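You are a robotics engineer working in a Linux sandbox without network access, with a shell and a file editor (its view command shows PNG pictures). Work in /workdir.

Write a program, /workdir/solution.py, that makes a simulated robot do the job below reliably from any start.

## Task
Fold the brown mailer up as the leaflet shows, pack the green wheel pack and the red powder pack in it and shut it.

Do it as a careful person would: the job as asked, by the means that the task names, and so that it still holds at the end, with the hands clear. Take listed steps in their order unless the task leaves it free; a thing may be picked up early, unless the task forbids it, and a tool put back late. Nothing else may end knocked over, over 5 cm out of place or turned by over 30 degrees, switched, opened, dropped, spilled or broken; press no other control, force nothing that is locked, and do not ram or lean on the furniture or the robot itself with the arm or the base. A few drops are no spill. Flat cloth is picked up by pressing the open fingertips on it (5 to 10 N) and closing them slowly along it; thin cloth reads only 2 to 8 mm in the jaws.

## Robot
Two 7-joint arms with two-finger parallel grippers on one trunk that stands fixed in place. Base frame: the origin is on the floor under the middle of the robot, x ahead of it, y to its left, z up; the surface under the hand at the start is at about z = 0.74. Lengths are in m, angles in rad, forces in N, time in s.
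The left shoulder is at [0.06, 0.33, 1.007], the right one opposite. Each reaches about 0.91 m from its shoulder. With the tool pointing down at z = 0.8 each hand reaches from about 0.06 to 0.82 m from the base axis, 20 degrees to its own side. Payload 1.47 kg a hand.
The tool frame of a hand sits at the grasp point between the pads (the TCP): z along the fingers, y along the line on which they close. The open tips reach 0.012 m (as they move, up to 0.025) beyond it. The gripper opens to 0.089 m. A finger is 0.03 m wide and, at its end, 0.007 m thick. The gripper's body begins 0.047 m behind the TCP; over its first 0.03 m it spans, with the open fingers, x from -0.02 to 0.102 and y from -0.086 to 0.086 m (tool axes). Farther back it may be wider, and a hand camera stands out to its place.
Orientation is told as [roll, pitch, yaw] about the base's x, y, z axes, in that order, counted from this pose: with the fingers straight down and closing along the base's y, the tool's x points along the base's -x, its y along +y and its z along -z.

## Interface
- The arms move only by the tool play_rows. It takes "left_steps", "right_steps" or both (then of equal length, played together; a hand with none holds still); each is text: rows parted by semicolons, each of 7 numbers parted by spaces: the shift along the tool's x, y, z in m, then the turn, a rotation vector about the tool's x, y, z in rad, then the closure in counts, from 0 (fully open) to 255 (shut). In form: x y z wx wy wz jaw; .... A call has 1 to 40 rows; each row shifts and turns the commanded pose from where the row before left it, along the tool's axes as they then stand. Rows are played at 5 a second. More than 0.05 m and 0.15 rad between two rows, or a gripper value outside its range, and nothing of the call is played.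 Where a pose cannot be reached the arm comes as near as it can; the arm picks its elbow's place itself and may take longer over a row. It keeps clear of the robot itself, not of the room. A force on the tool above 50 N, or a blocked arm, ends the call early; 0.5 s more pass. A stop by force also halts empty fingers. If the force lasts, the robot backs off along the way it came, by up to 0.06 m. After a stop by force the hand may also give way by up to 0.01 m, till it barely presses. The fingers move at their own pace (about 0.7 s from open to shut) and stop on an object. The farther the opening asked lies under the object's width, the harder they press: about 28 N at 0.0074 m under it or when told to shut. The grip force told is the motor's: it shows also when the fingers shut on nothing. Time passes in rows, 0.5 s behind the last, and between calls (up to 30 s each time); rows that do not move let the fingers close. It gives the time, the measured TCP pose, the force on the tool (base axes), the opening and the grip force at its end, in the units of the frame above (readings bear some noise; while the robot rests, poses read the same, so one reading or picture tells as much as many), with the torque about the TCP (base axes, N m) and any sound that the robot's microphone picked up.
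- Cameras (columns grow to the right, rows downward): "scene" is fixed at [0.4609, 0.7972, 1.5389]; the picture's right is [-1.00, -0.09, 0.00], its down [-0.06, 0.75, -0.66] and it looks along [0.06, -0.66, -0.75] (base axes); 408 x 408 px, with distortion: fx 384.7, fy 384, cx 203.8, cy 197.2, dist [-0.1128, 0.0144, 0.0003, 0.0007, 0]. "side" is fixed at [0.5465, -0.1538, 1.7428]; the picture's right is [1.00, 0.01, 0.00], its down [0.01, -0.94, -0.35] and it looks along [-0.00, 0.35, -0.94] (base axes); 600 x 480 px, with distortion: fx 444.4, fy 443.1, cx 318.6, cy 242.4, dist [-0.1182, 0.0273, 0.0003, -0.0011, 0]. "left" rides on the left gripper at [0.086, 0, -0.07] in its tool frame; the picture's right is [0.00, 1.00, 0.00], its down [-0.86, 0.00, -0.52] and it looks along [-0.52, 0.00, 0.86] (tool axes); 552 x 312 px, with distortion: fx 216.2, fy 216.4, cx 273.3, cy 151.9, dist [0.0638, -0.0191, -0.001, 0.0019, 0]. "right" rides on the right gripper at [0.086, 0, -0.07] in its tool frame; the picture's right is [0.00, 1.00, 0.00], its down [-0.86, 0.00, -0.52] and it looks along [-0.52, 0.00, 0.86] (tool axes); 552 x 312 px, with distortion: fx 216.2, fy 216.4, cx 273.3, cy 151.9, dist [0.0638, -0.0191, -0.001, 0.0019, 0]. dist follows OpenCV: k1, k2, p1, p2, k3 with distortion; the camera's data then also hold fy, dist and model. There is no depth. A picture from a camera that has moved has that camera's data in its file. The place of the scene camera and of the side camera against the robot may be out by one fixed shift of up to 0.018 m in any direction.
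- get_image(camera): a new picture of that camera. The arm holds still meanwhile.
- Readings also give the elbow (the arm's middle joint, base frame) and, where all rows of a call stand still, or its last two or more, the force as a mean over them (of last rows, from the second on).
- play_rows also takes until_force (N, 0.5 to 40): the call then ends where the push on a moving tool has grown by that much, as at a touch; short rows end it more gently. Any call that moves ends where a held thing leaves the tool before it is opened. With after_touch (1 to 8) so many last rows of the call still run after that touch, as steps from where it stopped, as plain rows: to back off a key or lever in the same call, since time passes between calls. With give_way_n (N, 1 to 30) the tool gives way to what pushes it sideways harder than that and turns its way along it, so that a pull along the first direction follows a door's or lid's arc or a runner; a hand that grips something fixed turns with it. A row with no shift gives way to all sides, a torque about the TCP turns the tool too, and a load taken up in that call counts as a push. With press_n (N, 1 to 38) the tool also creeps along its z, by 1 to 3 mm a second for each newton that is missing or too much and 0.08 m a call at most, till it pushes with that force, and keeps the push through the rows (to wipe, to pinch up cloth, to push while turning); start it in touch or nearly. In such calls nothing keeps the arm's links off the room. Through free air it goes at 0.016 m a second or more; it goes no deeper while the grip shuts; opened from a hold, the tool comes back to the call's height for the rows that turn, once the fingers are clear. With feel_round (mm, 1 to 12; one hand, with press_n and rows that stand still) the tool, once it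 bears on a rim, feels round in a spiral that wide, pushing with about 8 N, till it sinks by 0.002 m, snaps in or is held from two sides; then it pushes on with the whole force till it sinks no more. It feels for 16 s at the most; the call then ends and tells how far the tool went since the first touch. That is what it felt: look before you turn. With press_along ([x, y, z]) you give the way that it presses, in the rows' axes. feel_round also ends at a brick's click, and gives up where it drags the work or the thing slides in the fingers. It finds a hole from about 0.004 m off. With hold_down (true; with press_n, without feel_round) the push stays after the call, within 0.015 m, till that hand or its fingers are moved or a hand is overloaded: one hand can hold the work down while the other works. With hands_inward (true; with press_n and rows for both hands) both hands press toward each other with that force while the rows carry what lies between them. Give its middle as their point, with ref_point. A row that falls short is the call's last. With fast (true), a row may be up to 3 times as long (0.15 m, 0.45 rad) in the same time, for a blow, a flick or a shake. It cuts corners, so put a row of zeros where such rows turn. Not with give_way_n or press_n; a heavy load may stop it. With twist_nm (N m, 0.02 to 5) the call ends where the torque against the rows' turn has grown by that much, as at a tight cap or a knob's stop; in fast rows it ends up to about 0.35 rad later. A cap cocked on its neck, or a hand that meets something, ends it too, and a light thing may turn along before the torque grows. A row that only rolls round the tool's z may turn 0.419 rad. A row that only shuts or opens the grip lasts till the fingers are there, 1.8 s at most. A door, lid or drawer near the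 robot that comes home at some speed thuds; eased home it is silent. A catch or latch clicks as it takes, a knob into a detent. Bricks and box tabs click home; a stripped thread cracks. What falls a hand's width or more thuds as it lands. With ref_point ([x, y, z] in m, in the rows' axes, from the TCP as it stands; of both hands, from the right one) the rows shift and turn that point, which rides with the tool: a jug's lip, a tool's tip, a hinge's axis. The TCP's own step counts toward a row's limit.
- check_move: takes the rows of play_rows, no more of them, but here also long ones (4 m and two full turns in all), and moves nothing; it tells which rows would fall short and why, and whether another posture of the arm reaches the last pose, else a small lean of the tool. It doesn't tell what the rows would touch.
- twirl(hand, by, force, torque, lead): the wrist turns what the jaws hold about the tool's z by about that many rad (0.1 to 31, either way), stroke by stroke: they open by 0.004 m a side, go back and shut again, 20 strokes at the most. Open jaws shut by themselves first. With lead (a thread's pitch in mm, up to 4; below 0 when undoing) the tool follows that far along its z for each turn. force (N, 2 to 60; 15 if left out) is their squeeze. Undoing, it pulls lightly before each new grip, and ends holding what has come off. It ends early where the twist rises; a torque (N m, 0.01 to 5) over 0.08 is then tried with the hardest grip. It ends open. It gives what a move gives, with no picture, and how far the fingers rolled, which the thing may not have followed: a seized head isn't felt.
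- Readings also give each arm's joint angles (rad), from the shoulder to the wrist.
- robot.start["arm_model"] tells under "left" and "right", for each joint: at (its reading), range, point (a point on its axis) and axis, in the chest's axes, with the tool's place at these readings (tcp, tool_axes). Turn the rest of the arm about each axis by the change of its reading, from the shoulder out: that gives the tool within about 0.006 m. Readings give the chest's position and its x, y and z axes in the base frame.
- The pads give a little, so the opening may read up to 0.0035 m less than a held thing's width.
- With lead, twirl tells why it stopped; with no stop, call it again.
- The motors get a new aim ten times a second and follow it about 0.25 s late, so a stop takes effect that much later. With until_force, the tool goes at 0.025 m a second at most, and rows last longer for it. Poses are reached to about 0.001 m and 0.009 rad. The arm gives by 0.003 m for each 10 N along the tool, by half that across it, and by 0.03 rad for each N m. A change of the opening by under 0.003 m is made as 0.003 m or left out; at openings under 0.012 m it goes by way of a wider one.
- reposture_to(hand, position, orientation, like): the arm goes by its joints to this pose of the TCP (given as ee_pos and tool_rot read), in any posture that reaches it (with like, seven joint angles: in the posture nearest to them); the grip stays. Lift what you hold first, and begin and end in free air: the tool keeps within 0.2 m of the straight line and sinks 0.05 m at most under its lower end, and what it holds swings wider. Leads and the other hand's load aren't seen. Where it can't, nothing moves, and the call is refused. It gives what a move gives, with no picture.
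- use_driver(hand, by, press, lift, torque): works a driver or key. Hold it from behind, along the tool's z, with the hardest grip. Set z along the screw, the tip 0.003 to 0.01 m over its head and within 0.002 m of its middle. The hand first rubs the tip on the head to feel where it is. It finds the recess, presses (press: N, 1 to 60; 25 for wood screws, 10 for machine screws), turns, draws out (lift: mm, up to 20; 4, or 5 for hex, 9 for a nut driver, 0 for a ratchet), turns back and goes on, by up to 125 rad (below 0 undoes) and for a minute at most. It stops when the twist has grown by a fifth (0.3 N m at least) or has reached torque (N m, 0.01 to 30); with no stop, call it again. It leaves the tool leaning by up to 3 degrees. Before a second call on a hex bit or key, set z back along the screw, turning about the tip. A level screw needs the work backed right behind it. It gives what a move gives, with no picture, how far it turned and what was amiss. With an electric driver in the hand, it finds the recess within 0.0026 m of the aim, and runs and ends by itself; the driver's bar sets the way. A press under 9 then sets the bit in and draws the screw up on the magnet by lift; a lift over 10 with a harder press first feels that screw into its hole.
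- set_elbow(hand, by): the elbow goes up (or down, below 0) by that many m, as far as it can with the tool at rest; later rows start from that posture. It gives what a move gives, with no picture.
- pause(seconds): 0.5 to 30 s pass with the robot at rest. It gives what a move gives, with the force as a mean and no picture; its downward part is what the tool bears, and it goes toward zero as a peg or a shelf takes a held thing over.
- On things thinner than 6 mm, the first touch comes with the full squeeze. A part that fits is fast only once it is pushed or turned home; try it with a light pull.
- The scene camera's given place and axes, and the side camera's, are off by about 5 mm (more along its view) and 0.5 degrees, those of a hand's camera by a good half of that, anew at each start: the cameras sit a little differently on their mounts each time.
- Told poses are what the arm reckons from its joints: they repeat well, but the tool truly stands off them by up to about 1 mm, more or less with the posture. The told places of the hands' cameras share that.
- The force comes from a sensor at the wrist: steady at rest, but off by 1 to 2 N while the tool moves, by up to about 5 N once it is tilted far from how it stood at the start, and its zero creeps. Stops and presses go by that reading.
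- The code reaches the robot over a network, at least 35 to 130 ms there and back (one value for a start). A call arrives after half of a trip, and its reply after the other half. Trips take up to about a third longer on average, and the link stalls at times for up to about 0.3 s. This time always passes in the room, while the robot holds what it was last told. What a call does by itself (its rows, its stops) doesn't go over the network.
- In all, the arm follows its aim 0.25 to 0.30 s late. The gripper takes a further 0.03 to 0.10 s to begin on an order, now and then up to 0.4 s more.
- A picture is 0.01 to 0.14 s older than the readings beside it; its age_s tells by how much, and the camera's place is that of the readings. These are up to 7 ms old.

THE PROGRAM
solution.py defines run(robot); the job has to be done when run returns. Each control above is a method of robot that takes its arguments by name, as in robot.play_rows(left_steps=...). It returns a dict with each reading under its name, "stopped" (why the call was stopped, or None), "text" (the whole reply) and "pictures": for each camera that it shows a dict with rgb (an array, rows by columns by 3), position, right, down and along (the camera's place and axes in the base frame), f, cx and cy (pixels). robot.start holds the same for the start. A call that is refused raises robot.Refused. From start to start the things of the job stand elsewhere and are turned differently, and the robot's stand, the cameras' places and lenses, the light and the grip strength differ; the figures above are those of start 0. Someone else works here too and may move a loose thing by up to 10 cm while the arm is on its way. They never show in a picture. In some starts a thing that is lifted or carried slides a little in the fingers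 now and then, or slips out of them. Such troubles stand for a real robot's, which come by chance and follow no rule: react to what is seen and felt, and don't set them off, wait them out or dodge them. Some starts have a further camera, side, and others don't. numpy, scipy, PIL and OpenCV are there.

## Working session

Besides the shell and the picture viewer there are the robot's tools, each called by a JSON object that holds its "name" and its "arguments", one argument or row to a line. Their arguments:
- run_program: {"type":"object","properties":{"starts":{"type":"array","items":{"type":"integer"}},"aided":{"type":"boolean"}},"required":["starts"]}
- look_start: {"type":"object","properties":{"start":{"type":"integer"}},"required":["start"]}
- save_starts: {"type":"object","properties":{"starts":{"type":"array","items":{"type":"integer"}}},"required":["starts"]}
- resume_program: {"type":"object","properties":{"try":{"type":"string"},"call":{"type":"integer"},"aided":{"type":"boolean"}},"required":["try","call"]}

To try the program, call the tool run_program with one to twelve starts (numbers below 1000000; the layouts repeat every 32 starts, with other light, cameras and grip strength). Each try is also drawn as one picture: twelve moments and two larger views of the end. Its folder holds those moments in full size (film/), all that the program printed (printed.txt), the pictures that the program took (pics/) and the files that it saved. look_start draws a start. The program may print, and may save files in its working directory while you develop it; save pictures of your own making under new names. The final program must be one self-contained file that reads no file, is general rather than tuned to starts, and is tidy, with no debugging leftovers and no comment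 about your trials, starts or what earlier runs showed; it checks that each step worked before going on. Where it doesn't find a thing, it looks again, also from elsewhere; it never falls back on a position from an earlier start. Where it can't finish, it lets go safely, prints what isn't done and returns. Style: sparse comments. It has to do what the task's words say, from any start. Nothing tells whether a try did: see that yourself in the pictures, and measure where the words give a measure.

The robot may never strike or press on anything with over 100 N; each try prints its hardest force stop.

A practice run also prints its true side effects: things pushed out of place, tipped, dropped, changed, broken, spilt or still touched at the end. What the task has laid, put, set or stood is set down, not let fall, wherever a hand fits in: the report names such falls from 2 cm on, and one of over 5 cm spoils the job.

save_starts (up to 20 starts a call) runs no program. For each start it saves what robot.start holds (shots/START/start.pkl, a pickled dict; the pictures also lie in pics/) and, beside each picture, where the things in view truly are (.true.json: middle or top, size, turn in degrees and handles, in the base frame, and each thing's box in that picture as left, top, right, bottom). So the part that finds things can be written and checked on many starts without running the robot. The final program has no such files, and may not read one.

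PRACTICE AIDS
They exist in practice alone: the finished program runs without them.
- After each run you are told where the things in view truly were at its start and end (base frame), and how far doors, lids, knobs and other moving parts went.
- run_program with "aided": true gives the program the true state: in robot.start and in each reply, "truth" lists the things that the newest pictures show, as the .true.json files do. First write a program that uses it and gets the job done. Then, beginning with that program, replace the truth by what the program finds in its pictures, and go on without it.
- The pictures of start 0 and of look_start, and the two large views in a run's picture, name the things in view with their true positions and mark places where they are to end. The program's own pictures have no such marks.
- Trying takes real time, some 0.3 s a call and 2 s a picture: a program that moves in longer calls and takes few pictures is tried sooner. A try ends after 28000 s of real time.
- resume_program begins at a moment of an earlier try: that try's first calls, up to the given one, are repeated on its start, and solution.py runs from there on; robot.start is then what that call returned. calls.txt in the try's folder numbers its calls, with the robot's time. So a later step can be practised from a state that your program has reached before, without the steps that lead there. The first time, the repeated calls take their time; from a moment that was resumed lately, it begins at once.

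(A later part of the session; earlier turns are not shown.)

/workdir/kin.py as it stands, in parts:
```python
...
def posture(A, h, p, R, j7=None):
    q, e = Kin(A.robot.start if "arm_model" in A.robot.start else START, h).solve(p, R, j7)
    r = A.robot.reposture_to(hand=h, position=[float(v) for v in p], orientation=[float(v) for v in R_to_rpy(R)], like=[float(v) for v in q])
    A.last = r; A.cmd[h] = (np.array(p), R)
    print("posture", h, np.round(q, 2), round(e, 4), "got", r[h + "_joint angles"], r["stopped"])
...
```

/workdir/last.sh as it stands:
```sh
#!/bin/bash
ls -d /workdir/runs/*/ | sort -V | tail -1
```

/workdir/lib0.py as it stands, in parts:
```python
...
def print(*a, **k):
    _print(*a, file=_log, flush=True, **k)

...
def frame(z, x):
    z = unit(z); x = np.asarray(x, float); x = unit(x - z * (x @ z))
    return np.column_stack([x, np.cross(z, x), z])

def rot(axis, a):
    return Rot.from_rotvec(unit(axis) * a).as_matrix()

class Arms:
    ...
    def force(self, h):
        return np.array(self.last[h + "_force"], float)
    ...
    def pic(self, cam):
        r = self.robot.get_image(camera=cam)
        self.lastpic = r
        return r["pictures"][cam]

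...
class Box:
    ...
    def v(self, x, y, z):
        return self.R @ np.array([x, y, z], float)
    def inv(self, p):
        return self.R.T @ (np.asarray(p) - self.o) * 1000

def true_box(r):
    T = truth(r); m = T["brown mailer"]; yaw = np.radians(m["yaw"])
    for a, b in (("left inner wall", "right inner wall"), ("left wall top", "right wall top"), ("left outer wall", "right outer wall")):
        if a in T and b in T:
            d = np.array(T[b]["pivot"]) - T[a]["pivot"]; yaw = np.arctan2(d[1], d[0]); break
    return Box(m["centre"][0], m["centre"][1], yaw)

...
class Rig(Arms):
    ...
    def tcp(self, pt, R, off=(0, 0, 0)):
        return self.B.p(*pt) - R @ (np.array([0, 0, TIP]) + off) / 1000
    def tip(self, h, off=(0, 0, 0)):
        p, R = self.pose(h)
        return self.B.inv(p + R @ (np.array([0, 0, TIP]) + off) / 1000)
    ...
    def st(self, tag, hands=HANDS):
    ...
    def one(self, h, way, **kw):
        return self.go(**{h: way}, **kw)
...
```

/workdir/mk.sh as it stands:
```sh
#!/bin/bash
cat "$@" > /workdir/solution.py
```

View /workdir/v/a.png

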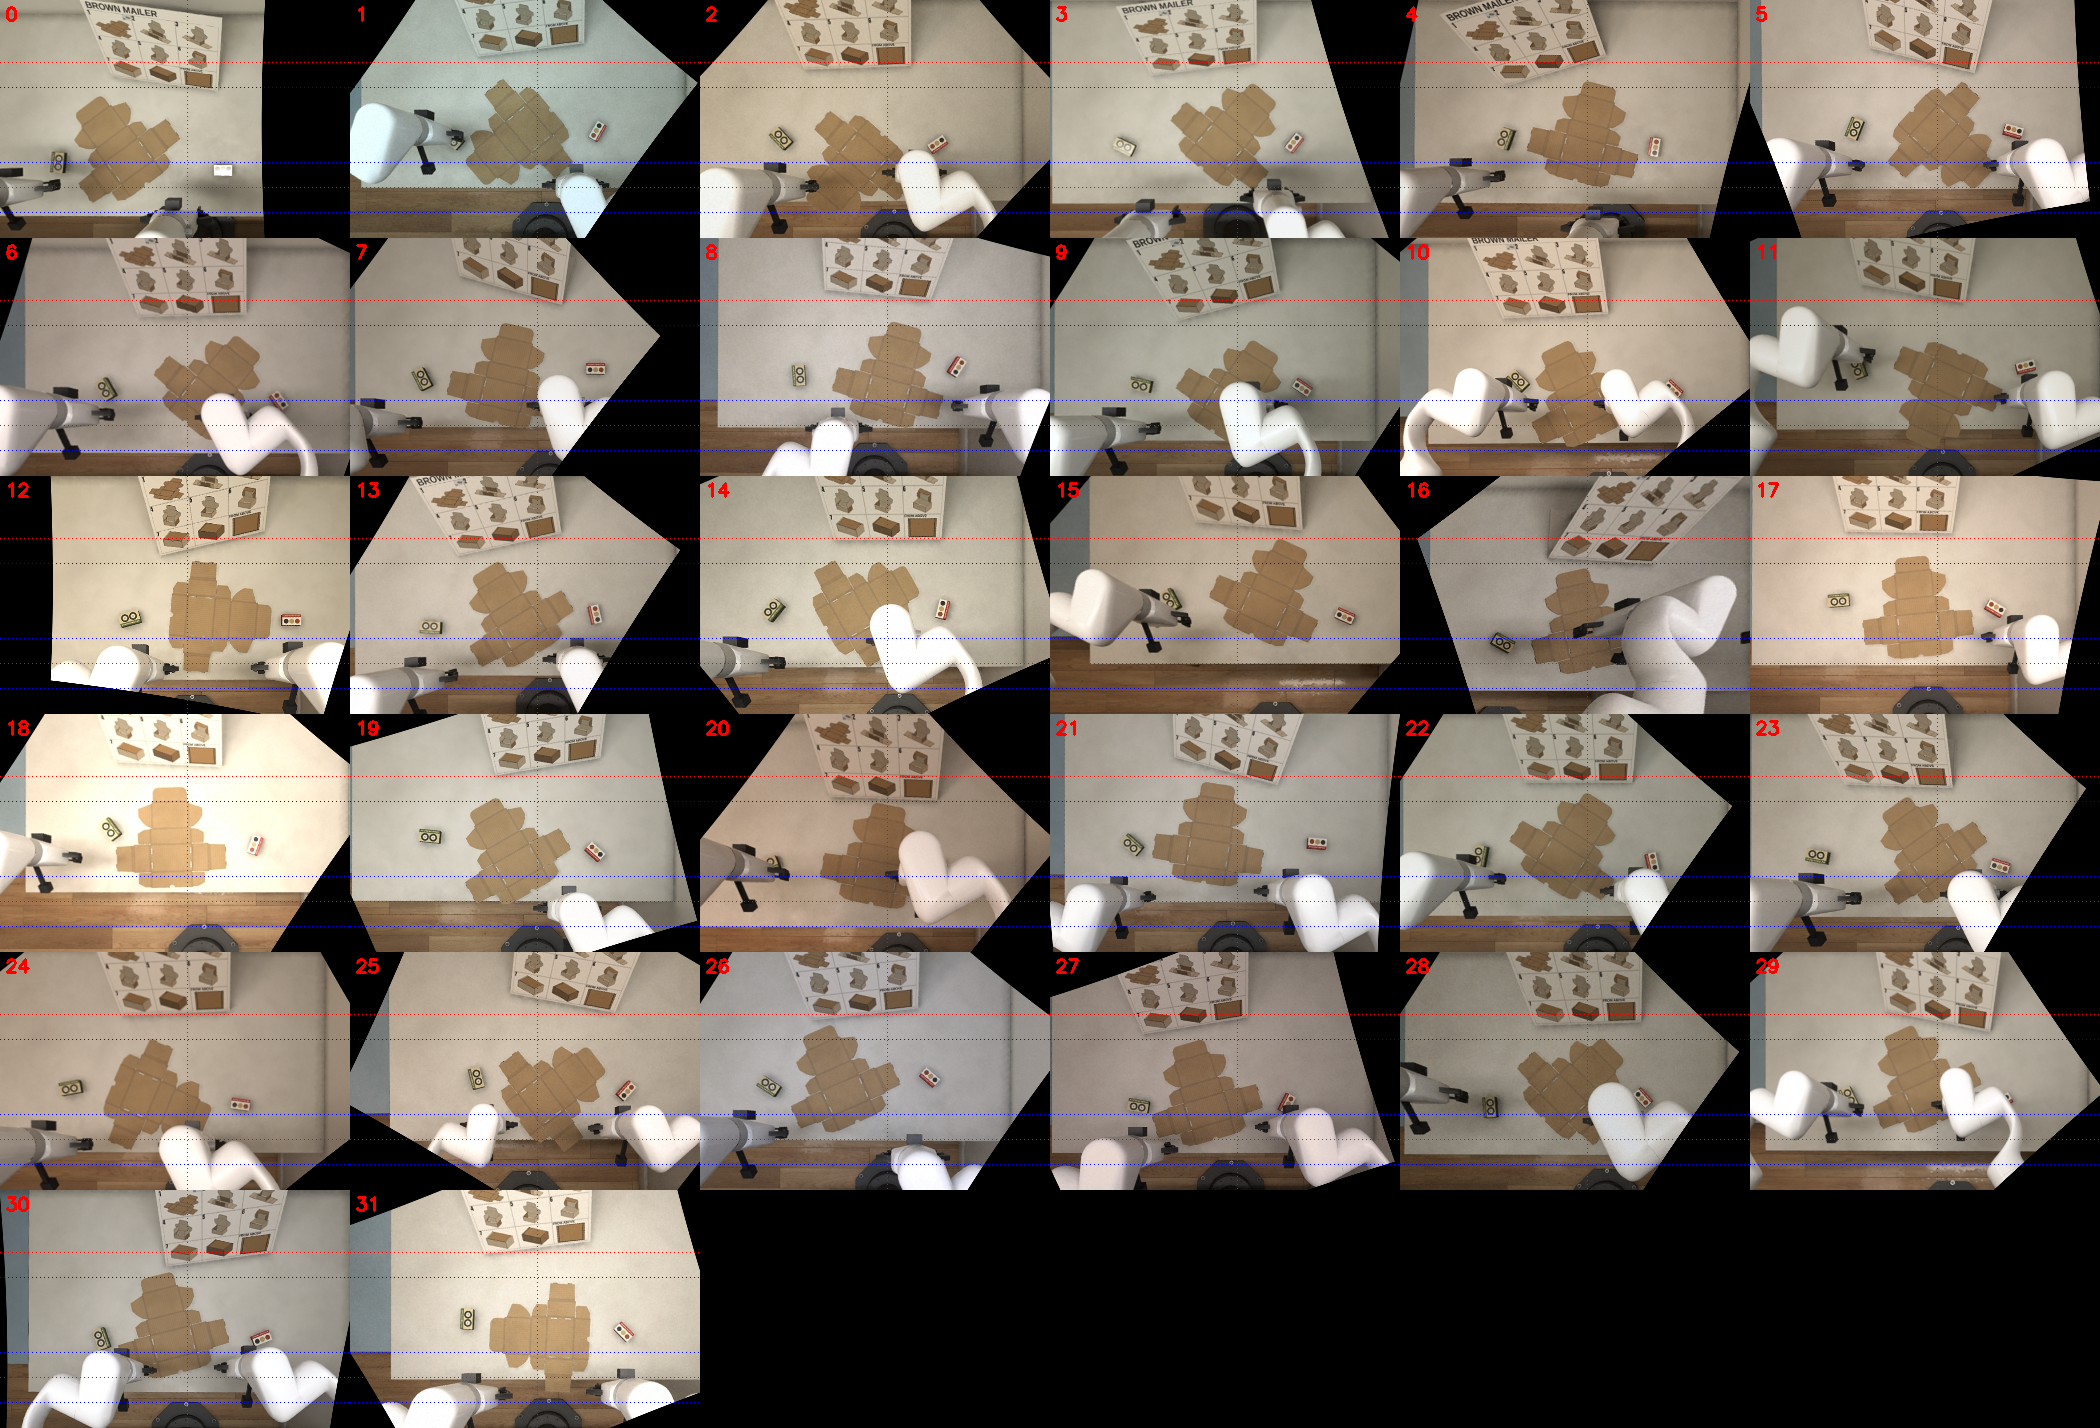

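```bash
cd /workdir
cat > steps.py <<'E'
SIDE = {"left": -1, "right": 1}
def sn(a): return np.sin(np.radians(a))
def cs(a): return np.cos(np.radians(a))

class Job(Rig):
    def tool(self, h, cam, out=0, fwd=0):
        """cam: direction of the camera side (deg; 0 back, 90 inward, 180 front, -90 outward); out: wrist leans outward; fwd: wrist leans to the front"""
        s = SIDE[h]
        R = frame([0, 0, -1], [-s * sn(cam), cs(cam), 0])
        return self.B.R @ rot([1, 0, 0], np.radians(fwd)) @ rot([0, 1, 0], s * np.radians(out)) @ R
    def w(self, h, x, y, z, R, jaw=255, off=(0, 0, 0)):
        s = SIDE[h]
        return (self.tcp((s * x, y, z), R, np.array(off, float) * [1, s, 1]), R, jaw)
    def at(self, h, off=(0, 0, 0)):
        s = SIDE[h]
        return self.tip(h, np.array(off, float) * [1, s, 1]) * [s, 1, 1]
    def look(self):
        self.B = true_box(self.last)
    def touch(self, h, depth=12, f=2.5, d=(0, 0, -1)):
        p, R = self.cmd[h]
        r = self.one(h, [(p + np.array(d) * depth / 1000, R)], until_force=f, step=0.002)
        return bool(r["stopped"])
    def press(self, h, n=15):
        assert self.touch(h, 20)
        f0 = self.force(h)
        for _ in range(3):
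            p, R = self.cmd[h]; e = self.force(h) - f0 - [0, 0, n]
            self.one(h, [(p + e * [0.0003, 0.0003, 0.0004], R)] * 2)
            self.cmd[h] = (p + e * [0.0003, 0.0003, 0.0004], R)
    def up(self, h, dz, **k):
        p, R = self.cmd[h]
        self.one(h, [(p + [0, 0, dz / 1000], R)], **k)

def place(A, x=0.48):
    h = "right"; A.look()
    R = A.tool(h, 0)
    posture(A, h, A.w(h, 100, 0, 200, R)[0], R)
    A.one(h, [A.w(h, 0, 10, 60, R, 0), A.w(h, 0, 10, 0, R, 0)])
    A.press(h, 8); A.st("press", [h])
    old = A.B; p, R = A.cmd[h]; new = Box(x, 0, -np.pi / 2)
    A.one(h, [(new.p(*old.inv(p)), new.R @ old.R.T @ R)], step=0.012, turn=0.06); A.st("dragged", [h])
    A.up(h, 120); A.look()

def hold_flap(A, h):
    R = A.tool(h, -90, 10)
    A.one(h, [A.w(h, 185, 0, 60, R, 70), A.w(h, 185, 0, 8, R, 70)])
    A.press(h, 18); A.st("hold", [h]); A.look()

def back_wall(A):
    h = "right"; off = (-15, 0, 0); X = 82
    R = A.tool(h, 0, 0, -1)
    A.one(h, [A.w(h, X, 221, 60, R, 255, off), A.w(h, X, 221, 5, R, 255, off)])
    assert A.touch(h); z0 = A.at(h, off)[2]; A.st("table", [h])
    A.one(h, [A.w(h, X, 215, z0 + .2, R, 255, off)] * 7, press_n=2.5, press_along=list(R.T @ A.B.v(0, -1, 0))); A.st("edge", [h])
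    y0 = A.at(h, off)[1]; L = y0 - 117
    print("L", L, z0)
    def P(b, k):
        R = A.tool(h, 0, np.interp(b + k, [15, 70], [0, 30]), -1)
        y = 54 + 63 * cs(b) + L * cs(b + k); z = z0 + 63 * sn(b) + L * sn(b + k)
        dz = np.interp(b + k, [20, 90], [0, 6])
        return A.w(h, X + 1, y - .5, z - dz, R, 255, off)
    A.one(h, [P(0, k) for k in np.arange(2, 21, 2)], press_n=2, press_along=list(R.T @ A.B.v(0, -1, 0))); A.st("lid20", [h])
    A.one(h, [P(0, k) for k in np.arange(22, 34, 3)] + [P(b, 33) for b in range(0, 21, 3)]); A.st("b20", [h])
    A.one(h, [P(b, 33) for b in range(24, 46, 3)]); A.st("b45", [h]); A.pic("scene"); A.pic("side")
    A.one(h, [P(b, 31) for b in range(48, 91, 3)]); A.st("b90", [h])
    A.one(h, [P(b, 30) for b in range(93, 124, 3)]); A.st("b123", [h]); A.pic("scene"); A.pic("side")
    A.one(h, [P(b, 20) for b in range(120, 80, -6)] + [A.w(h, 100, 130, 150, A.tool(h, 0, 30))]); A.st("free", [h])

def front_wall(A):
    h = "right"; off = (15, 0, 0); X = 30
    R = A.tool(h, 0, 0, -1)
    A.one(h, [A.w(h, 200, 100, 150, A.tool(h, 0, 30)), A.w(h, 200, -125, 120, R, 255, off), A.w(h, X, -125, 60, R, 255, off), A.w(h, X, -125, 5, R, 255, off)])
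    assert A.touch(h); z0 = A.at(h, off)[2]; A.st("table", [h])
    A.one(h, [A.w(h, X, -119, z0 + .2, R, 255, off)] * 7, press_n=2.5, press_along=list(R.T @ A.B.v(0, 1, 0))); A.st("edge", [h])
    y0 = A.at(h, off)[1]; L = 62.7
    def P(t):
        R = A.tool(h, 0, 0, np.interp(t, [10, 50], [-1, 35]))
        return A.w(h, X, y0 + L * (1 - cs(t)) + .5, z0 + L * sn(t), R, 255, off)
    A.one(h, [P(t) for t in np.arange(2, 21, 2)], press_n=2, press_along=list(R.T @ A.B.v(0, 1, 0))); A.st("f20", [h])
    A.one(h, [P(t) for t in np.arange(23, 51, 3)]); A.st("f50", [h])
    def Q(t):
        r = np.interp(t, [50, 100], [61, 50]); R = A.tool(h, 0, 0, 35)
        return A.w(h, X, -54 - r * cs(t) - 1.5 * sn(t), 1.5 + r * sn(t) - 1.5 * cs(t), R, 255, off)
    A.one(h, [Q(t) for t in range(54, 91, 4)]); A.st("f90", [h])
    A.one(h, [Q(t) for t in range(92, 133, 4)]); A.st("f132", [h]); A.pic("scene"); A.pic("side")
    A.one(h, [Q(t) for t in range(128, 80, -6)] + [A.w(h, X, -100, 60, A.tool(h, 0, 0, 35))]); A.st("free", [h])
E
cat > exp/e6.py <<'E'
def run(robot):
    A = Job(robot); A.look()
    R = A.tool("left", -90, 10)
    posture(A, "left", A.w("left", 250, 0, 200, R)[0], R)
    place(A); A.st("placed")
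    hold_flap(A, "left")
    back_wall(A)
    front_wall(A)
    A.pic("scene"); A.pic("side")
E
./mk.sh lib0.py kin.py steps.py exp/e6.py
```

```text
(no output)
```

{"name": "run_program", "arguments": {
  "starts": [17],
  "aided": true
}}

```text
start 17: the program crashed; ended at 29 s after 15 calls; force stops 0; side effects: ml box left inner is still touched; picture: runs/012_start17/film.png
truly, at the start (base frame, m): brown mailer middle [0.545, 0.072, 0.741], turned -84.0 degrees; green wheel pack middle [0.649, 0.382, 0.75], turned 95.0 degrees; brown mailer inside top [0.549, 0.073, 0.743], turned -84.0 degrees; red powder pack middle [0.618, -0.227, 0.749], turned -120.0 degrees; brown mailer right inner wall middle [0.563, -0.111, 0.741], turned to 0.0 degrees (shut 90.0, open 0.0); brown mailer right wall top middle [0.56, -0.077, 0.741], turned to 0.0 degrees (shut 90.0, open 0.0); brown mailer right front ear middle [0.472, -0.039, 0.741], turned to -0.0 degrees (shut 90.0, open 0.0); brown mailer right outer wall middle [0.557, -0.042, 0.741], turned to -0.0 degrees (shut 90.0, open 0.0); brown mailer right back ear middle [0.639, -0.023, 0.741], turned to 0.0 degrees (shut 90.0, open 0.0); brown mailer front wall middle [0.461, 0.064, 0.741], turned to 0.0 degrees (shut 90.0, open 0.0); brown mailer right lid wing middle [0.724, -0.006, 0.741], turned to 0.0 degrees (shut 90.0, open 0.0); brown mailer back wall middle [0.631, 0.081, 0.741], turned to -0.0 degrees (shut 90.0, open 0.0); brown mailer lid middle [0.714, 0.089, 0.741], turned to -0.0 degrees (shut 90.0, open 0.0); brown mailer left front ear middle [0.452, 0.167, 0.741], turned to -0.0 degrees (shut 90.0, open 0.0); brown mailer left outer wall middle [0.534, 0.187, 0.741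], turned to -0.0 degrees (shut 90.0, open 0.0)
truly, at the end (base frame, m): brown mailer middle [0.505, 0.037, 0.742], turned -83.0 degrees; green wheel pack middle [0.649, 0.382, 0.75], turned 95.0 degrees; brown mailer inside top [0.509, 0.038, 0.743], turned -83.0 degrees; red powder pack middle [0.618, -0.227, 0.749], turned -120.0 degrees; brown mailer left inner wall middle [0.484, 0.22, 0.741], turned to 0.0 degrees (shut 90.0, open 0.0); brown mailer left wall top middle [0.488, 0.186, 0.741], turned to -0.0 degrees (shut 90.0, open 0.0); brown mailer left outer wall middle [0.492, 0.152, 0.741], turned to -0.0 degrees (shut 90.0, open 0.0); brown mailer right lid wing middle [0.685, -0.038, 0.742], turned to 0.1 degrees (shut 90.0, open 0.0); brown mailer lid middle [0.674, 0.057, 0.742], turned to 0.0 degrees (shut 90.0, open 0.0); brown mailer left back ear middle [0.577, 0.15, 0.742], turned to 0.1 degrees (shut 90.0, open 0.0); brown mailer left front ear middle [0.41, 0.131, 0.742], turned to 0.0 degrees (shut 90.0, open 0.0); brown mailer tuck flap middle [0.753, 0.066, 0.741], turned to 0.0 degrees (shut 90.0, open 0.0); brown mailer right back ear middle [0.601, -0.056, 0.742], turned to 0.0 degrees (shut 90.0, open 0.0); brown mailer back wall middle [0.59, 0.047, 0.742], turned to -0.0 degrees (shut 90.0, open 0.0); brown mailer left lid wing middle [0.663, 0.152, 0.742], turned to 0.1 degrees (shut 90.0, open 0.0); brown mailer front wall middle [0.421, 0.027, 0.742], turned to 0.2 degrees (shut 90.0, open 0.0)
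truly, parts that move: brown mailer right inner wall turns from 90 (shut) to 0 (open) degrees: 0 at the start, 0 to 0 on the way, 0 at the end; brown mailer right wall top turns from 90 (shut) to 0 (open) degrees: 0 at the start, 0 to 0 on the way, -0 at the end; brown mailer right front ear turns from 90 (shut) to 0 (open) degrees: -0 at the start, -0 to -0 on the way, 0 at the end; brown mailer right outer wall turns from 90 (shut) to 0 (open) degrees: -0 at the start, -0 to -0 on the way, 0 at the end; brown mailer right back ear turns from 90 (shut) to 0 (open) degrees: 0 at the start, 0 to 0 on the way, 0 at the end; brown mailer front wall turns from 90 (shut) to 0 (open) degrees: 0 at the start, 0 to 0.2 on the way, 0.2 at the end; brown mailer right lid wing turns from 90 (shut) to 0 (open) degrees: 0 at the start, 0 to 0.1 on the way, 0.1 at the end; brown mailer back wall turns from 90 (shut) to 0 (open) degrees: -0 at the start, -0 to -0 on the way, -0 at the end
Traceback (most recent call last):
  File "solution.py", line 288, in run
    back_wall(A)
    ~~~~~~~~~^^^
  File "solution.py", line 247, in back_wall
    A.one(h, [A.w(h, X, 221, 60, R, 255, off), A.w(h, X, 221, 5, R, 255, off)])
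    ~~~~~^^^^^^^^^^^^^^^^^^^^^^^^^^^^^^^^^^^^^^^^^^^^^^^^^^^^^^^^^^^^^^^^^^^^^^
  File "solution.py", line 144, in one
    return self.go(**{h: way}, **kw)
           ~~~~~~~^^^^^^^^^^^^^^^^^^
  File "solution.py", line 81, in go
    raise RuntimeError("short")
RuntimeError: short
```

```bash
cd /workdir; cut -c1-190 $(./last.sh)log.txt
```

```text
posture left [-0.06 -0.04 -0.01  2.1   0.2   1.08  1.51] 0.0 got [-0.087, -0.038, 0.019, 2.101, 0.199, 1.08, 1.515] None
posture right [ 0.55  0.37 -0.    1.56  0.    1.21  0.45] 0.0 got [0.574, 0.375, -0.028, 1.56, 0.009, 1.208, 0.449] None
press      t=15 r[-0.7 10.5 -9. ] F[ 2.3 -2.8  8.9] ERR5.4 | M[0.546, 0.072, 0.741] y-84.0 t0 
dragged    t=17 r[ 63.7 -59.6  -9.3] F[-1.3  2.   4.7] ERR5.9 | M[0.506, 0.038, 0.741] y-83.0 t0 
placed     t=19 l[-280.8   47.   200.5] F[ 0.1 -0.  -0.3] r[ 35.4 -20.1 105.5] F[0.1 0.3 0.1] | M[0.505, 0.037, 0.741] y-83.0 t0 
hold       t=27 l[-185.7    1.2    0.3] F[-0.6 -2.  17.5] ERR9.5 w65.9 | M[0.505, 0.037, 0.742] y-83.0 t0 
  >> ['right hand out of reach, approached as far as the arm can: row 6 (row 6: the arm is stretched; short by 0.007 m and 0.0 rad)']
[[0.047, 0.26, 0.154, 2.417, 0.307, 0.426, 1.613], [0.456, 1.285, -0.012, 0.396, 0.019, 1.473, 0.351]]
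```

```bash
cd /workdir; ls; cat lib0.py; cat kin.py; cat steps.py; cat exp/e6.py
```

```text
camlib.py
exp
geo.py
kin.py
last.sh
leaf.py
lib0.py
mk.sh
mont.py
pics
poses.pkl
rect.py
runs
shots
solution.py
start0
steps.py
summ.py
t1.py
tab.py
v
import numpy as np, cv2, pickle, os, time
from scipy.spatial.transform import Rotation as Rot

R0 = np.diag([-1.0, 1.0, -1.0])
HANDS = ("left", "right")
np.set_printoptions(precision=4, suppress=True, linewidth=200)

_log = open("log.txt", "w") if os.path.exists(".link") else None
_print = print
def print(*a, **k):
    _print(*a, file=_log, flush=True, **k)

def unit(v):
    v = np.asarray(v, float)
    return v / np.linalg.norm(v)

def rpy_to_R(rpy):
    return Rot.from_euler("xyz", rpy).as_matrix() @ R0

def R_to_rpy(R):
    return Rot.from_matrix(R @ R0.T).as_euler("xyz")

def frame(z, x):
    z = unit(z); x = np.asarray(x, float); x = unit(x - z * (x @ z))
    return np.column_stack([x, np.cross(z, x), z])

def rot(axis, a):
    return Rot.from_rotvec(unit(axis) * a).as_matrix()

class Arms:
    def __init__(self, robot):
        self.robot = robot
        self.last = robot.start
        self.cmd = {h: self.pose(h) for h in HANDS}
        self.jaw = {h: int(np.clip(255 * (1 - self.last[h + "_grip_width"] / 0.0888), 0, 255)) for h in HANDS}
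    def pose(self, h):
        return np.array(self.last[h + "_ee_pos"], float), rpy_to_R(self.last[h + "_tool_rot"])
    def force(self, h):
        return np.array(self.last[h + "_force"], float)
    def dense(self, h, way, step, turn):
        p, R = self.cmd[h]; j = self.jaw[h]; out = []
        for w in way:
            q, S = np.asarray(w[0], float), (w[1] if w[1] is not None else R)
            j = w[2] if len(w) > 2 and w[2] is not None else j
            rv = Rot.from_matrix(R.T @ S).as_rotvec()
            n = max(1, int(np.ceil(np.linalg.norm(q - p) / step - 1e-6)), int(np.ceil(np.linalg.norm(rv) / turn - 1e-6)))
            for i in range(1, n + 1):
                out.append((p + (q - p) * i / n, R @ Rot.from_rotvec(rv * i / n).as_matrix(), j))
            p, R = q, S
        return out
    def text(self, h, pts):
        p, R = self.cmd[h]; rows = []
        for q, S, j in pts:
            d = R.T @ (q - p); w = Rot.from_matrix(R.T @ S).as_rotvec()
            rows.append(" ".join("%.6f" % v for v in (*d, *w)) + " %d" % j)
            p, R = q, S
        return "; ".join(rows)
    def go(self, left=None, right=None, step=0.04, turn=0.14, **kw):
        ways = {h: self.dense(h, w, step, turn) for h, w in (("left", left), ("right", right)) if w}
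        n = max(len(w) for w in ways.values())
        for w in ways.values():
            w += [w[-1]] * (n - len(w))
        for i in range(0, n, 40):
            r = self.robot.play_rows(**{h + "_steps": self.text(h, w[i:i + 40]) for h, w in ways.items()}, **kw)
            self.last = r
            for h, w in ways.items():
                q, S, j = w[i:i + 40][-1]
                self.cmd[h] = (q, S); self.jaw[h] = j
            if r["stopped"] or "press_n" in kw:
                for h in ways: self.cmd[h] = self.pose(h)
            else:
                for h in ways:
                    if np.linalg.norm(self.force(h)) < 1.5:
                        p, R = self.pose(h); q, S = self.cmd[h]
                        self.cmd[h] = (q + 0.4 * (p - q), S @ Rot.from_rotvec(0.3 * Rot.from_matrix(S.T @ R).as_rotvec()).as_matrix())
            extra = [l for l in r["text"].split("\n") if not l.startswith(("t:", "left_", "right_", "chest", "left joints", "right joints"))]
            if extra and "as much as was asked" not in extra[0]: print("  >>", [e[:200] for e in extra])
            if any("short" in l or "reach" in l for l in extra):
                for h in ways: self.cmd[h] = self.pose(h)
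                print([r[h + "_joint angles"] for h in HANDS])
                raise RuntimeError("short")
            if r["stopped"]:
                break
        return r
    def show(self, tag=""):
        s = "%s t=%.1f" % (tag, self.last["t"])
        for h in HANDS:
            p, R = self.pose(h); q, S = self.cmd[h]
            s += " | %s p=%s e=%s a=%.3f F=%s w=%.4f" % (h[0], p, np.round((p - q) * 1000, 1), Rot.from_matrix(R.T @ S).magnitude(), np.round(self.force(h), 1), self.last[h + "_grip_width"])
        print(s)
    def pic(self, cam):
        r = self.robot.get_image(camera=cam)
        self.lastpic = r
        return r["pictures"][cam]

def truth(r):
    return {t["name"].replace("brown mailer ", ""): t for t in r.get("truth", [])}

SHORT = {"front wall": "F", "back wall": "B", "lid": "LID", "tuck flap": "TUCK", "left front ear": "lfe", "right front ear": "rfe", "left back ear": "lbe", "right back ear": "rbe",
         "left outer wall": "lo", "left wall top": "lt", "left inner wall": "li", "right outer wall": "ro", "right wall top": "rt", "right inner wall": "ri", "left lid wing": "lw", "right lid wing": "rw"}

def angles(r):
    T = truth(r); m = T.get("brown mailer")
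    s = "M%s y%s t%s " % (m["centre"], m["yaw"], m["tilt"]) if m else ""
    return s + " ".join("%s=%.0f" % (v, T[k]["now"]) for k, v in SHORT.items() if k in T and abs(T[k]["now"]) > 0.5)

class Box:
    def __init__(self, x, y, yaw, z=0.74):
        self.o = np.array([x, y, z]); self.yaw = yaw; self.R = rot([0, 0, 1], yaw)
    def p(self, x, y, z):
        return self.o + self.R @ np.array([x, y, z]) / 1000
    def v(self, x, y, z):
        return self.R @ np.array([x, y, z], float)
    def inv(self, p):
        return self.R.T @ (np.asarray(p) - self.o) * 1000

def true_box(r):
    T = truth(r); m = T["brown mailer"]; yaw = np.radians(m["yaw"])
    for a, b in (("left inner wall", "right inner wall"), ("left wall top", "right wall top"), ("left outer wall", "right outer wall")):
        if a in T and b in T:
            d = np.array(T[b]["pivot"]) - T[a]["pivot"]; yaw = np.arctan2(d[1], d[0]); break
    return Box(m["centre"][0], m["centre"][1], yaw)

TIP = 24.2
class Rig(Arms):
    """tip-based moves in the box frame (mm)"""
    def tcp(self, pt, R, off=(0, 0, 0)):
        return self.B.p(*pt) - R @ (np.array([0, 0, TIP]) + off) / 1000
    def tip(self, h, off=(0, 0, 0)):
        p, R = self.pose(h)
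        return self.B.inv(p + R @ (np.array([0, 0, TIP]) + off) / 1000)
    def ori(self, z, x):
        return frame(self.B.v(*z), self.B.v(*x))
    def st(self, tag, hands=HANDS):
        s = "%-10s t=%.0f" % (tag, self.last["t"])
        for h in hands:
            p, R = self.pose(h); q, S = self.cmd[h]
            s += " %s%s F%s" % (h[0], np.round(self.tip(h), 1), np.round(self.B.R.T @ self.force(h), 1))
            e = np.linalg.norm(p - q) * 1000
            if e > 1.5: s += " ERR%.1f" % e
            if 0.0005 < self.last[h + "_grip_width"] < 0.088: s += " w%.1f" % (self.last[h + "_grip_width"] * 1000)
        print(s, "|", angles(self.last))
    def one(self, h, way, **kw):
        return self.go(**{h: way}, **kw)
    def still(self, h, n=2):
        return self.one(h, [self.cmd[h]] * n)
    def hold(self, h, pt, R, n=15, jaw=255):
        off = (0, 0, -12 if jaw == 0 else 0)
        self.one(h, [(self.tcp((pt[0], pt[1], pt[2] + 8), R, off), R, jaw)])
        self.one(h, [(self.tcp((pt[0], pt[1], pt[2] - 6), R, off), R, jaw)], until_force=3, step=0.002)
        self.one(h, [self.cmd[h]] * 5, press_n=n, press_along=list(R.T @ [0, 0, -1]), hold_down=True)
class Kin:
    def __init__(self, start, h):
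        m = start["arm_model"][h]
        self.at = np.array(m["at"]); self.rng = np.array(m["range"])
        self.pt = np.array(m["point"]) + start["chest position"]; self.ax = np.array([unit(a) for a in m["axis"]])
        self.p0 = np.array(m["tcp"]) + start["chest position"]
        self.R0 = Rot.from_matrix(np.array(m["tool_axes"]).T).as_matrix()
    def fk(self, q):
        R = np.eye(3); t = np.zeros(3); P = []; X = []
        for a, c, d in zip(self.ax, self.pt, q - self.at):
            P.append(R @ c + t); X.append(R @ a)
            S = cv2.Rodrigues(a * d)[0]
            t = t + R @ (c - S @ c); R = R @ S
        return R @ self.p0 + t, R @ self.R0, np.array(P), np.array(X)
    def ik(self, p, R, q, n=60):
        q = np.array(q, float)
        for _ in range(n):
            a, S, P, X = self.fk(q)
            e = np.r_[p - a, 0.3 * cv2.Rodrigues(R @ S.T)[0].ravel()]
            if np.linalg.norm(e) < 1e-4: break
            J = np.vstack([np.cross(X, a - P).T, 0.3 * X.T])
            dq = J.T @ np.linalg.solve(J @ J.T + 1e-4 * np.eye(6), e)
            q = np.clip(q + dq * min(1, 0.25 / np.abs(dq).max()), self.rng[:, 0], self.rng[:, 1])
        return q, np.linalg.norm(e)
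    def solve(self, p, R, j7=None):
        """natural posture: elbow up, joint 3 near zero"""
        best = None
        d = p - self.pt[0]
        az = np.arctan2(d[1], d[0]) * np.sign(self.ax[0][2])
        for s7 in ((-2, 0, 2) if j7 is None else (j7,)):
            q = np.array([az, 0.2, 0, 1.7, 0, 1.2, s7])
            for _ in range(6):
                q[2] *= 0.3
                q, e = self.ik(p, R, q, 40)
            c = e * 1000 + abs(q[6]) * 0.1 + abs(q[2]) + 0.3 * abs(q[4])
            if best is None or c < best[0]: best = (c, q, e)
        return best[1], best[2]

def posture(A, h, p, R, j7=None):
    q, e = Kin(A.robot.start if "arm_model" in A.robot.start else START, h).solve(p, R, j7)
    r = A.robot.reposture_to(hand=h, position=[float(v) for v in p], orientation=[float(v) for v in R_to_rpy(R)], like=[float(v) for v in q])
    A.last = r; A.cmd[h] = (np.array(p), R)
    print("posture", h, np.round(q, 2), round(e, 4), "got", r[h + "_joint angles"], r["stopped"])
START = pickle.load(open("/workdir/shots/16/start.pkl", "rb"))
SIDE = {"left": -1, "right": 1}
def sn(a): return np.sin(np.radians(a))
def cs(a): return np.cos(np.radians(a))

class Job(Rig):
    def tool(self, h, cam, out=0, fwd=0):
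        """cam: direction of the camera side (deg; 0 back, 90 inward, 180 front, -90 outward); out: wrist leans outward; fwd: wrist leans to the front"""
        s = SIDE[h]
        R = frame([0, 0, -1], [-s * sn(cam), cs(cam), 0])
        return self.B.R @ rot([1, 0, 0], np.radians(fwd)) @ rot([0, 1, 0], s * np.radians(out)) @ R
    def w(self, h, x, y, z, R, jaw=255, off=(0, 0, 0)):
        s = SIDE[h]
        return (self.tcp((s * x, y, z), R, np.array(off, float) * [1, s, 1]), R, jaw)
    def at(self, h, off=(0, 0, 0)):
        s = SIDE[h]
        return self.tip(h, np.array(off, float) * [1, s, 1]) * [s, 1, 1]
    def look(self):
        self.B = true_box(self.last)
    def touch(self, h, depth=12, f=2.5, d=(0, 0, -1)):
        p, R = self.cmd[h]
        r = self.one(h, [(p + np.array(d) * depth / 1000, R)], until_force=f, step=0.002)
        return bool(r["stopped"])
    def press(self, h, n=15):
        assert self.touch(h, 20)
        f0 = self.force(h)
        for _ in range(3):
            p, R = self.cmd[h]; e = self.force(h) - f0 - [0, 0, n]
            self.one(h, [(p + e * [0.0003, 0.0003, 0.0004], R)] * 2)
            self.cmd[h] = (p + e * [0.0003, 0.0003, 0.0004], R)
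    def up(self, h, dz, **k):
        p, R = self.cmd[h]
        self.one(h, [(p + [0, 0, dz / 1000], R)], **k)

def place(A, x=0.48):
    h = "right"; A.look()
    R = A.tool(h, 0)
    posture(A, h, A.w(h, 100, 0, 200, R)[0], R)
    A.one(h, [A.w(h, 0, 10, 60, R, 0), A.w(h, 0, 10, 0, R, 0)])
    A.press(h, 8); A.st("press", [h])
    old = A.B; p, R = A.cmd[h]; new = Box(x, 0, -np.pi / 2)
    A.one(h, [(new.p(*old.inv(p)), new.R @ old.R.T @ R)], step=0.012, turn=0.06); A.st("dragged", [h])
    A.up(h, 120); A.look()

def hold_flap(A, h):
    R = A.tool(h, -90, 10)
    A.one(h, [A.w(h, 185, 0, 60, R, 70), A.w(h, 185, 0, 8, R, 70)])
    A.press(h, 18); A.st("hold", [h]); A.look()

def back_wall(A):
    h = "right"; off = (-15, 0, 0); X = 82
    R = A.tool(h, 0, 0, -1)
    A.one(h, [A.w(h, X, 221, 60, R, 255, off), A.w(h, X, 221, 5, R, 255, off)])
    assert A.touch(h); z0 = A.at(h, off)[2]; A.st("table", [h])
    A.one(h, [A.w(h, X, 215, z0 + .2, R, 255, off)] * 7, press_n=2.5, press_along=list(R.T @ A.B.v(0, -1, 0))); A.st("edge", [h])
    y0 = A.at(h, off)[1]; L = y0 - 117
    print("L", L, z0)
    def P(b, k):
        R = A.tool(h, 0, np.interp(b + k, [15, 70], [0, 30]), -1)
        y = 54 + 63 * cs(b) + L * cs(b + k); z = z0 + 63 * sn(b) + L * sn(b + k)
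        dz = np.interp(b + k, [20, 90], [0, 6])
        return A.w(h, X + 1, y - .5, z - dz, R, 255, off)
    A.one(h, [P(0, k) for k in np.arange(2, 21, 2)], press_n=2, press_along=list(R.T @ A.B.v(0, -1, 0))); A.st("lid20", [h])
    A.one(h, [P(0, k) for k in np.arange(22, 34, 3)] + [P(b, 33) for b in range(0, 21, 3)]); A.st("b20", [h])
    A.one(h, [P(b, 33) for b in range(24, 46, 3)]); A.st("b45", [h]); A.pic("scene"); A.pic("side")
    A.one(h, [P(b, 31) for b in range(48, 91, 3)]); A.st("b90", [h])
    A.one(h, [P(b, 30) for b in range(93, 124, 3)]); A.st("b123", [h]); A.pic("scene"); A.pic("side")
    A.one(h, [P(b, 20) for b in range(120, 80, -6)] + [A.w(h, 100, 130, 150, A.tool(h, 0, 30))]); A.st("free", [h])

def front_wall(A):
    h = "right"; off = (15, 0, 0); X = 30
    R = A.tool(h, 0, 0, -1)
    A.one(h, [A.w(h, 200, 100, 150, A.tool(h, 0, 30)), A.w(h, 200, -125, 120, R, 255, off), A.w(h, X, -125, 60, R, 255, off), A.w(h, X, -125, 5, R, 255, off)])
    assert A.touch(h); z0 = A.at(h, off)[2]; A.st("table", [h])
    A.one(h, [A.w(h, X, -119, z0 + .2, R, 255, off)] * 7, press_n=2.5, press_along=list(R.T @ A.B.v(0, 1, 0))); A.st("edge", [h])
    y0 = A.at(h, off)[1]; L = 62.7
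    def P(t):
        R = A.tool(h, 0, 0, np.interp(t, [10, 50], [-1, 35]))
        return A.w(h, X, y0 + L * (1 - cs(t)) + .5, z0 + L * sn(t), R, 255, off)
    A.one(h, [P(t) for t in np.arange(2, 21, 2)], press_n=2, press_along=list(R.T @ A.B.v(0, 1, 0))); A.st("f20", [h])
    A.one(h, [P(t) for t in np.arange(23, 51, 3)]); A.st("f50", [h])
    def Q(t):
        r = np.interp(t, [50, 100], [61, 50]); R = A.tool(h, 0, 0, 35)
        return A.w(h, X, -54 - r * cs(t) - 1.5 * sn(t), 1.5 + r * sn(t) - 1.5 * cs(t), R, 255, off)
    A.one(h, [Q(t) for t in range(54, 91, 4)]); A.st("f90", [h])
    A.one(h, [Q(t) for t in range(92, 133, 4)]); A.st("f132", [h]); A.pic("scene"); A.pic("side")
    A.one(h, [Q(t) for t in range(128, 80, -6)] + [A.w(h, X, -100, 60, A.tool(h, 0, 0, 35))]); A.st("free", [h])
def run(robot):
    A = Job(robot); A.look()
    R = A.tool("left", -90, 10)
    posture(A, "left", A.w("left", 250, 0, 200, R)[0], R)
    place(A); A.st("placed")
    hold_flap(A, "left")
    back_wall(A)
    front_wall(A)
    A.pic("scene"); A.pic("side")
```

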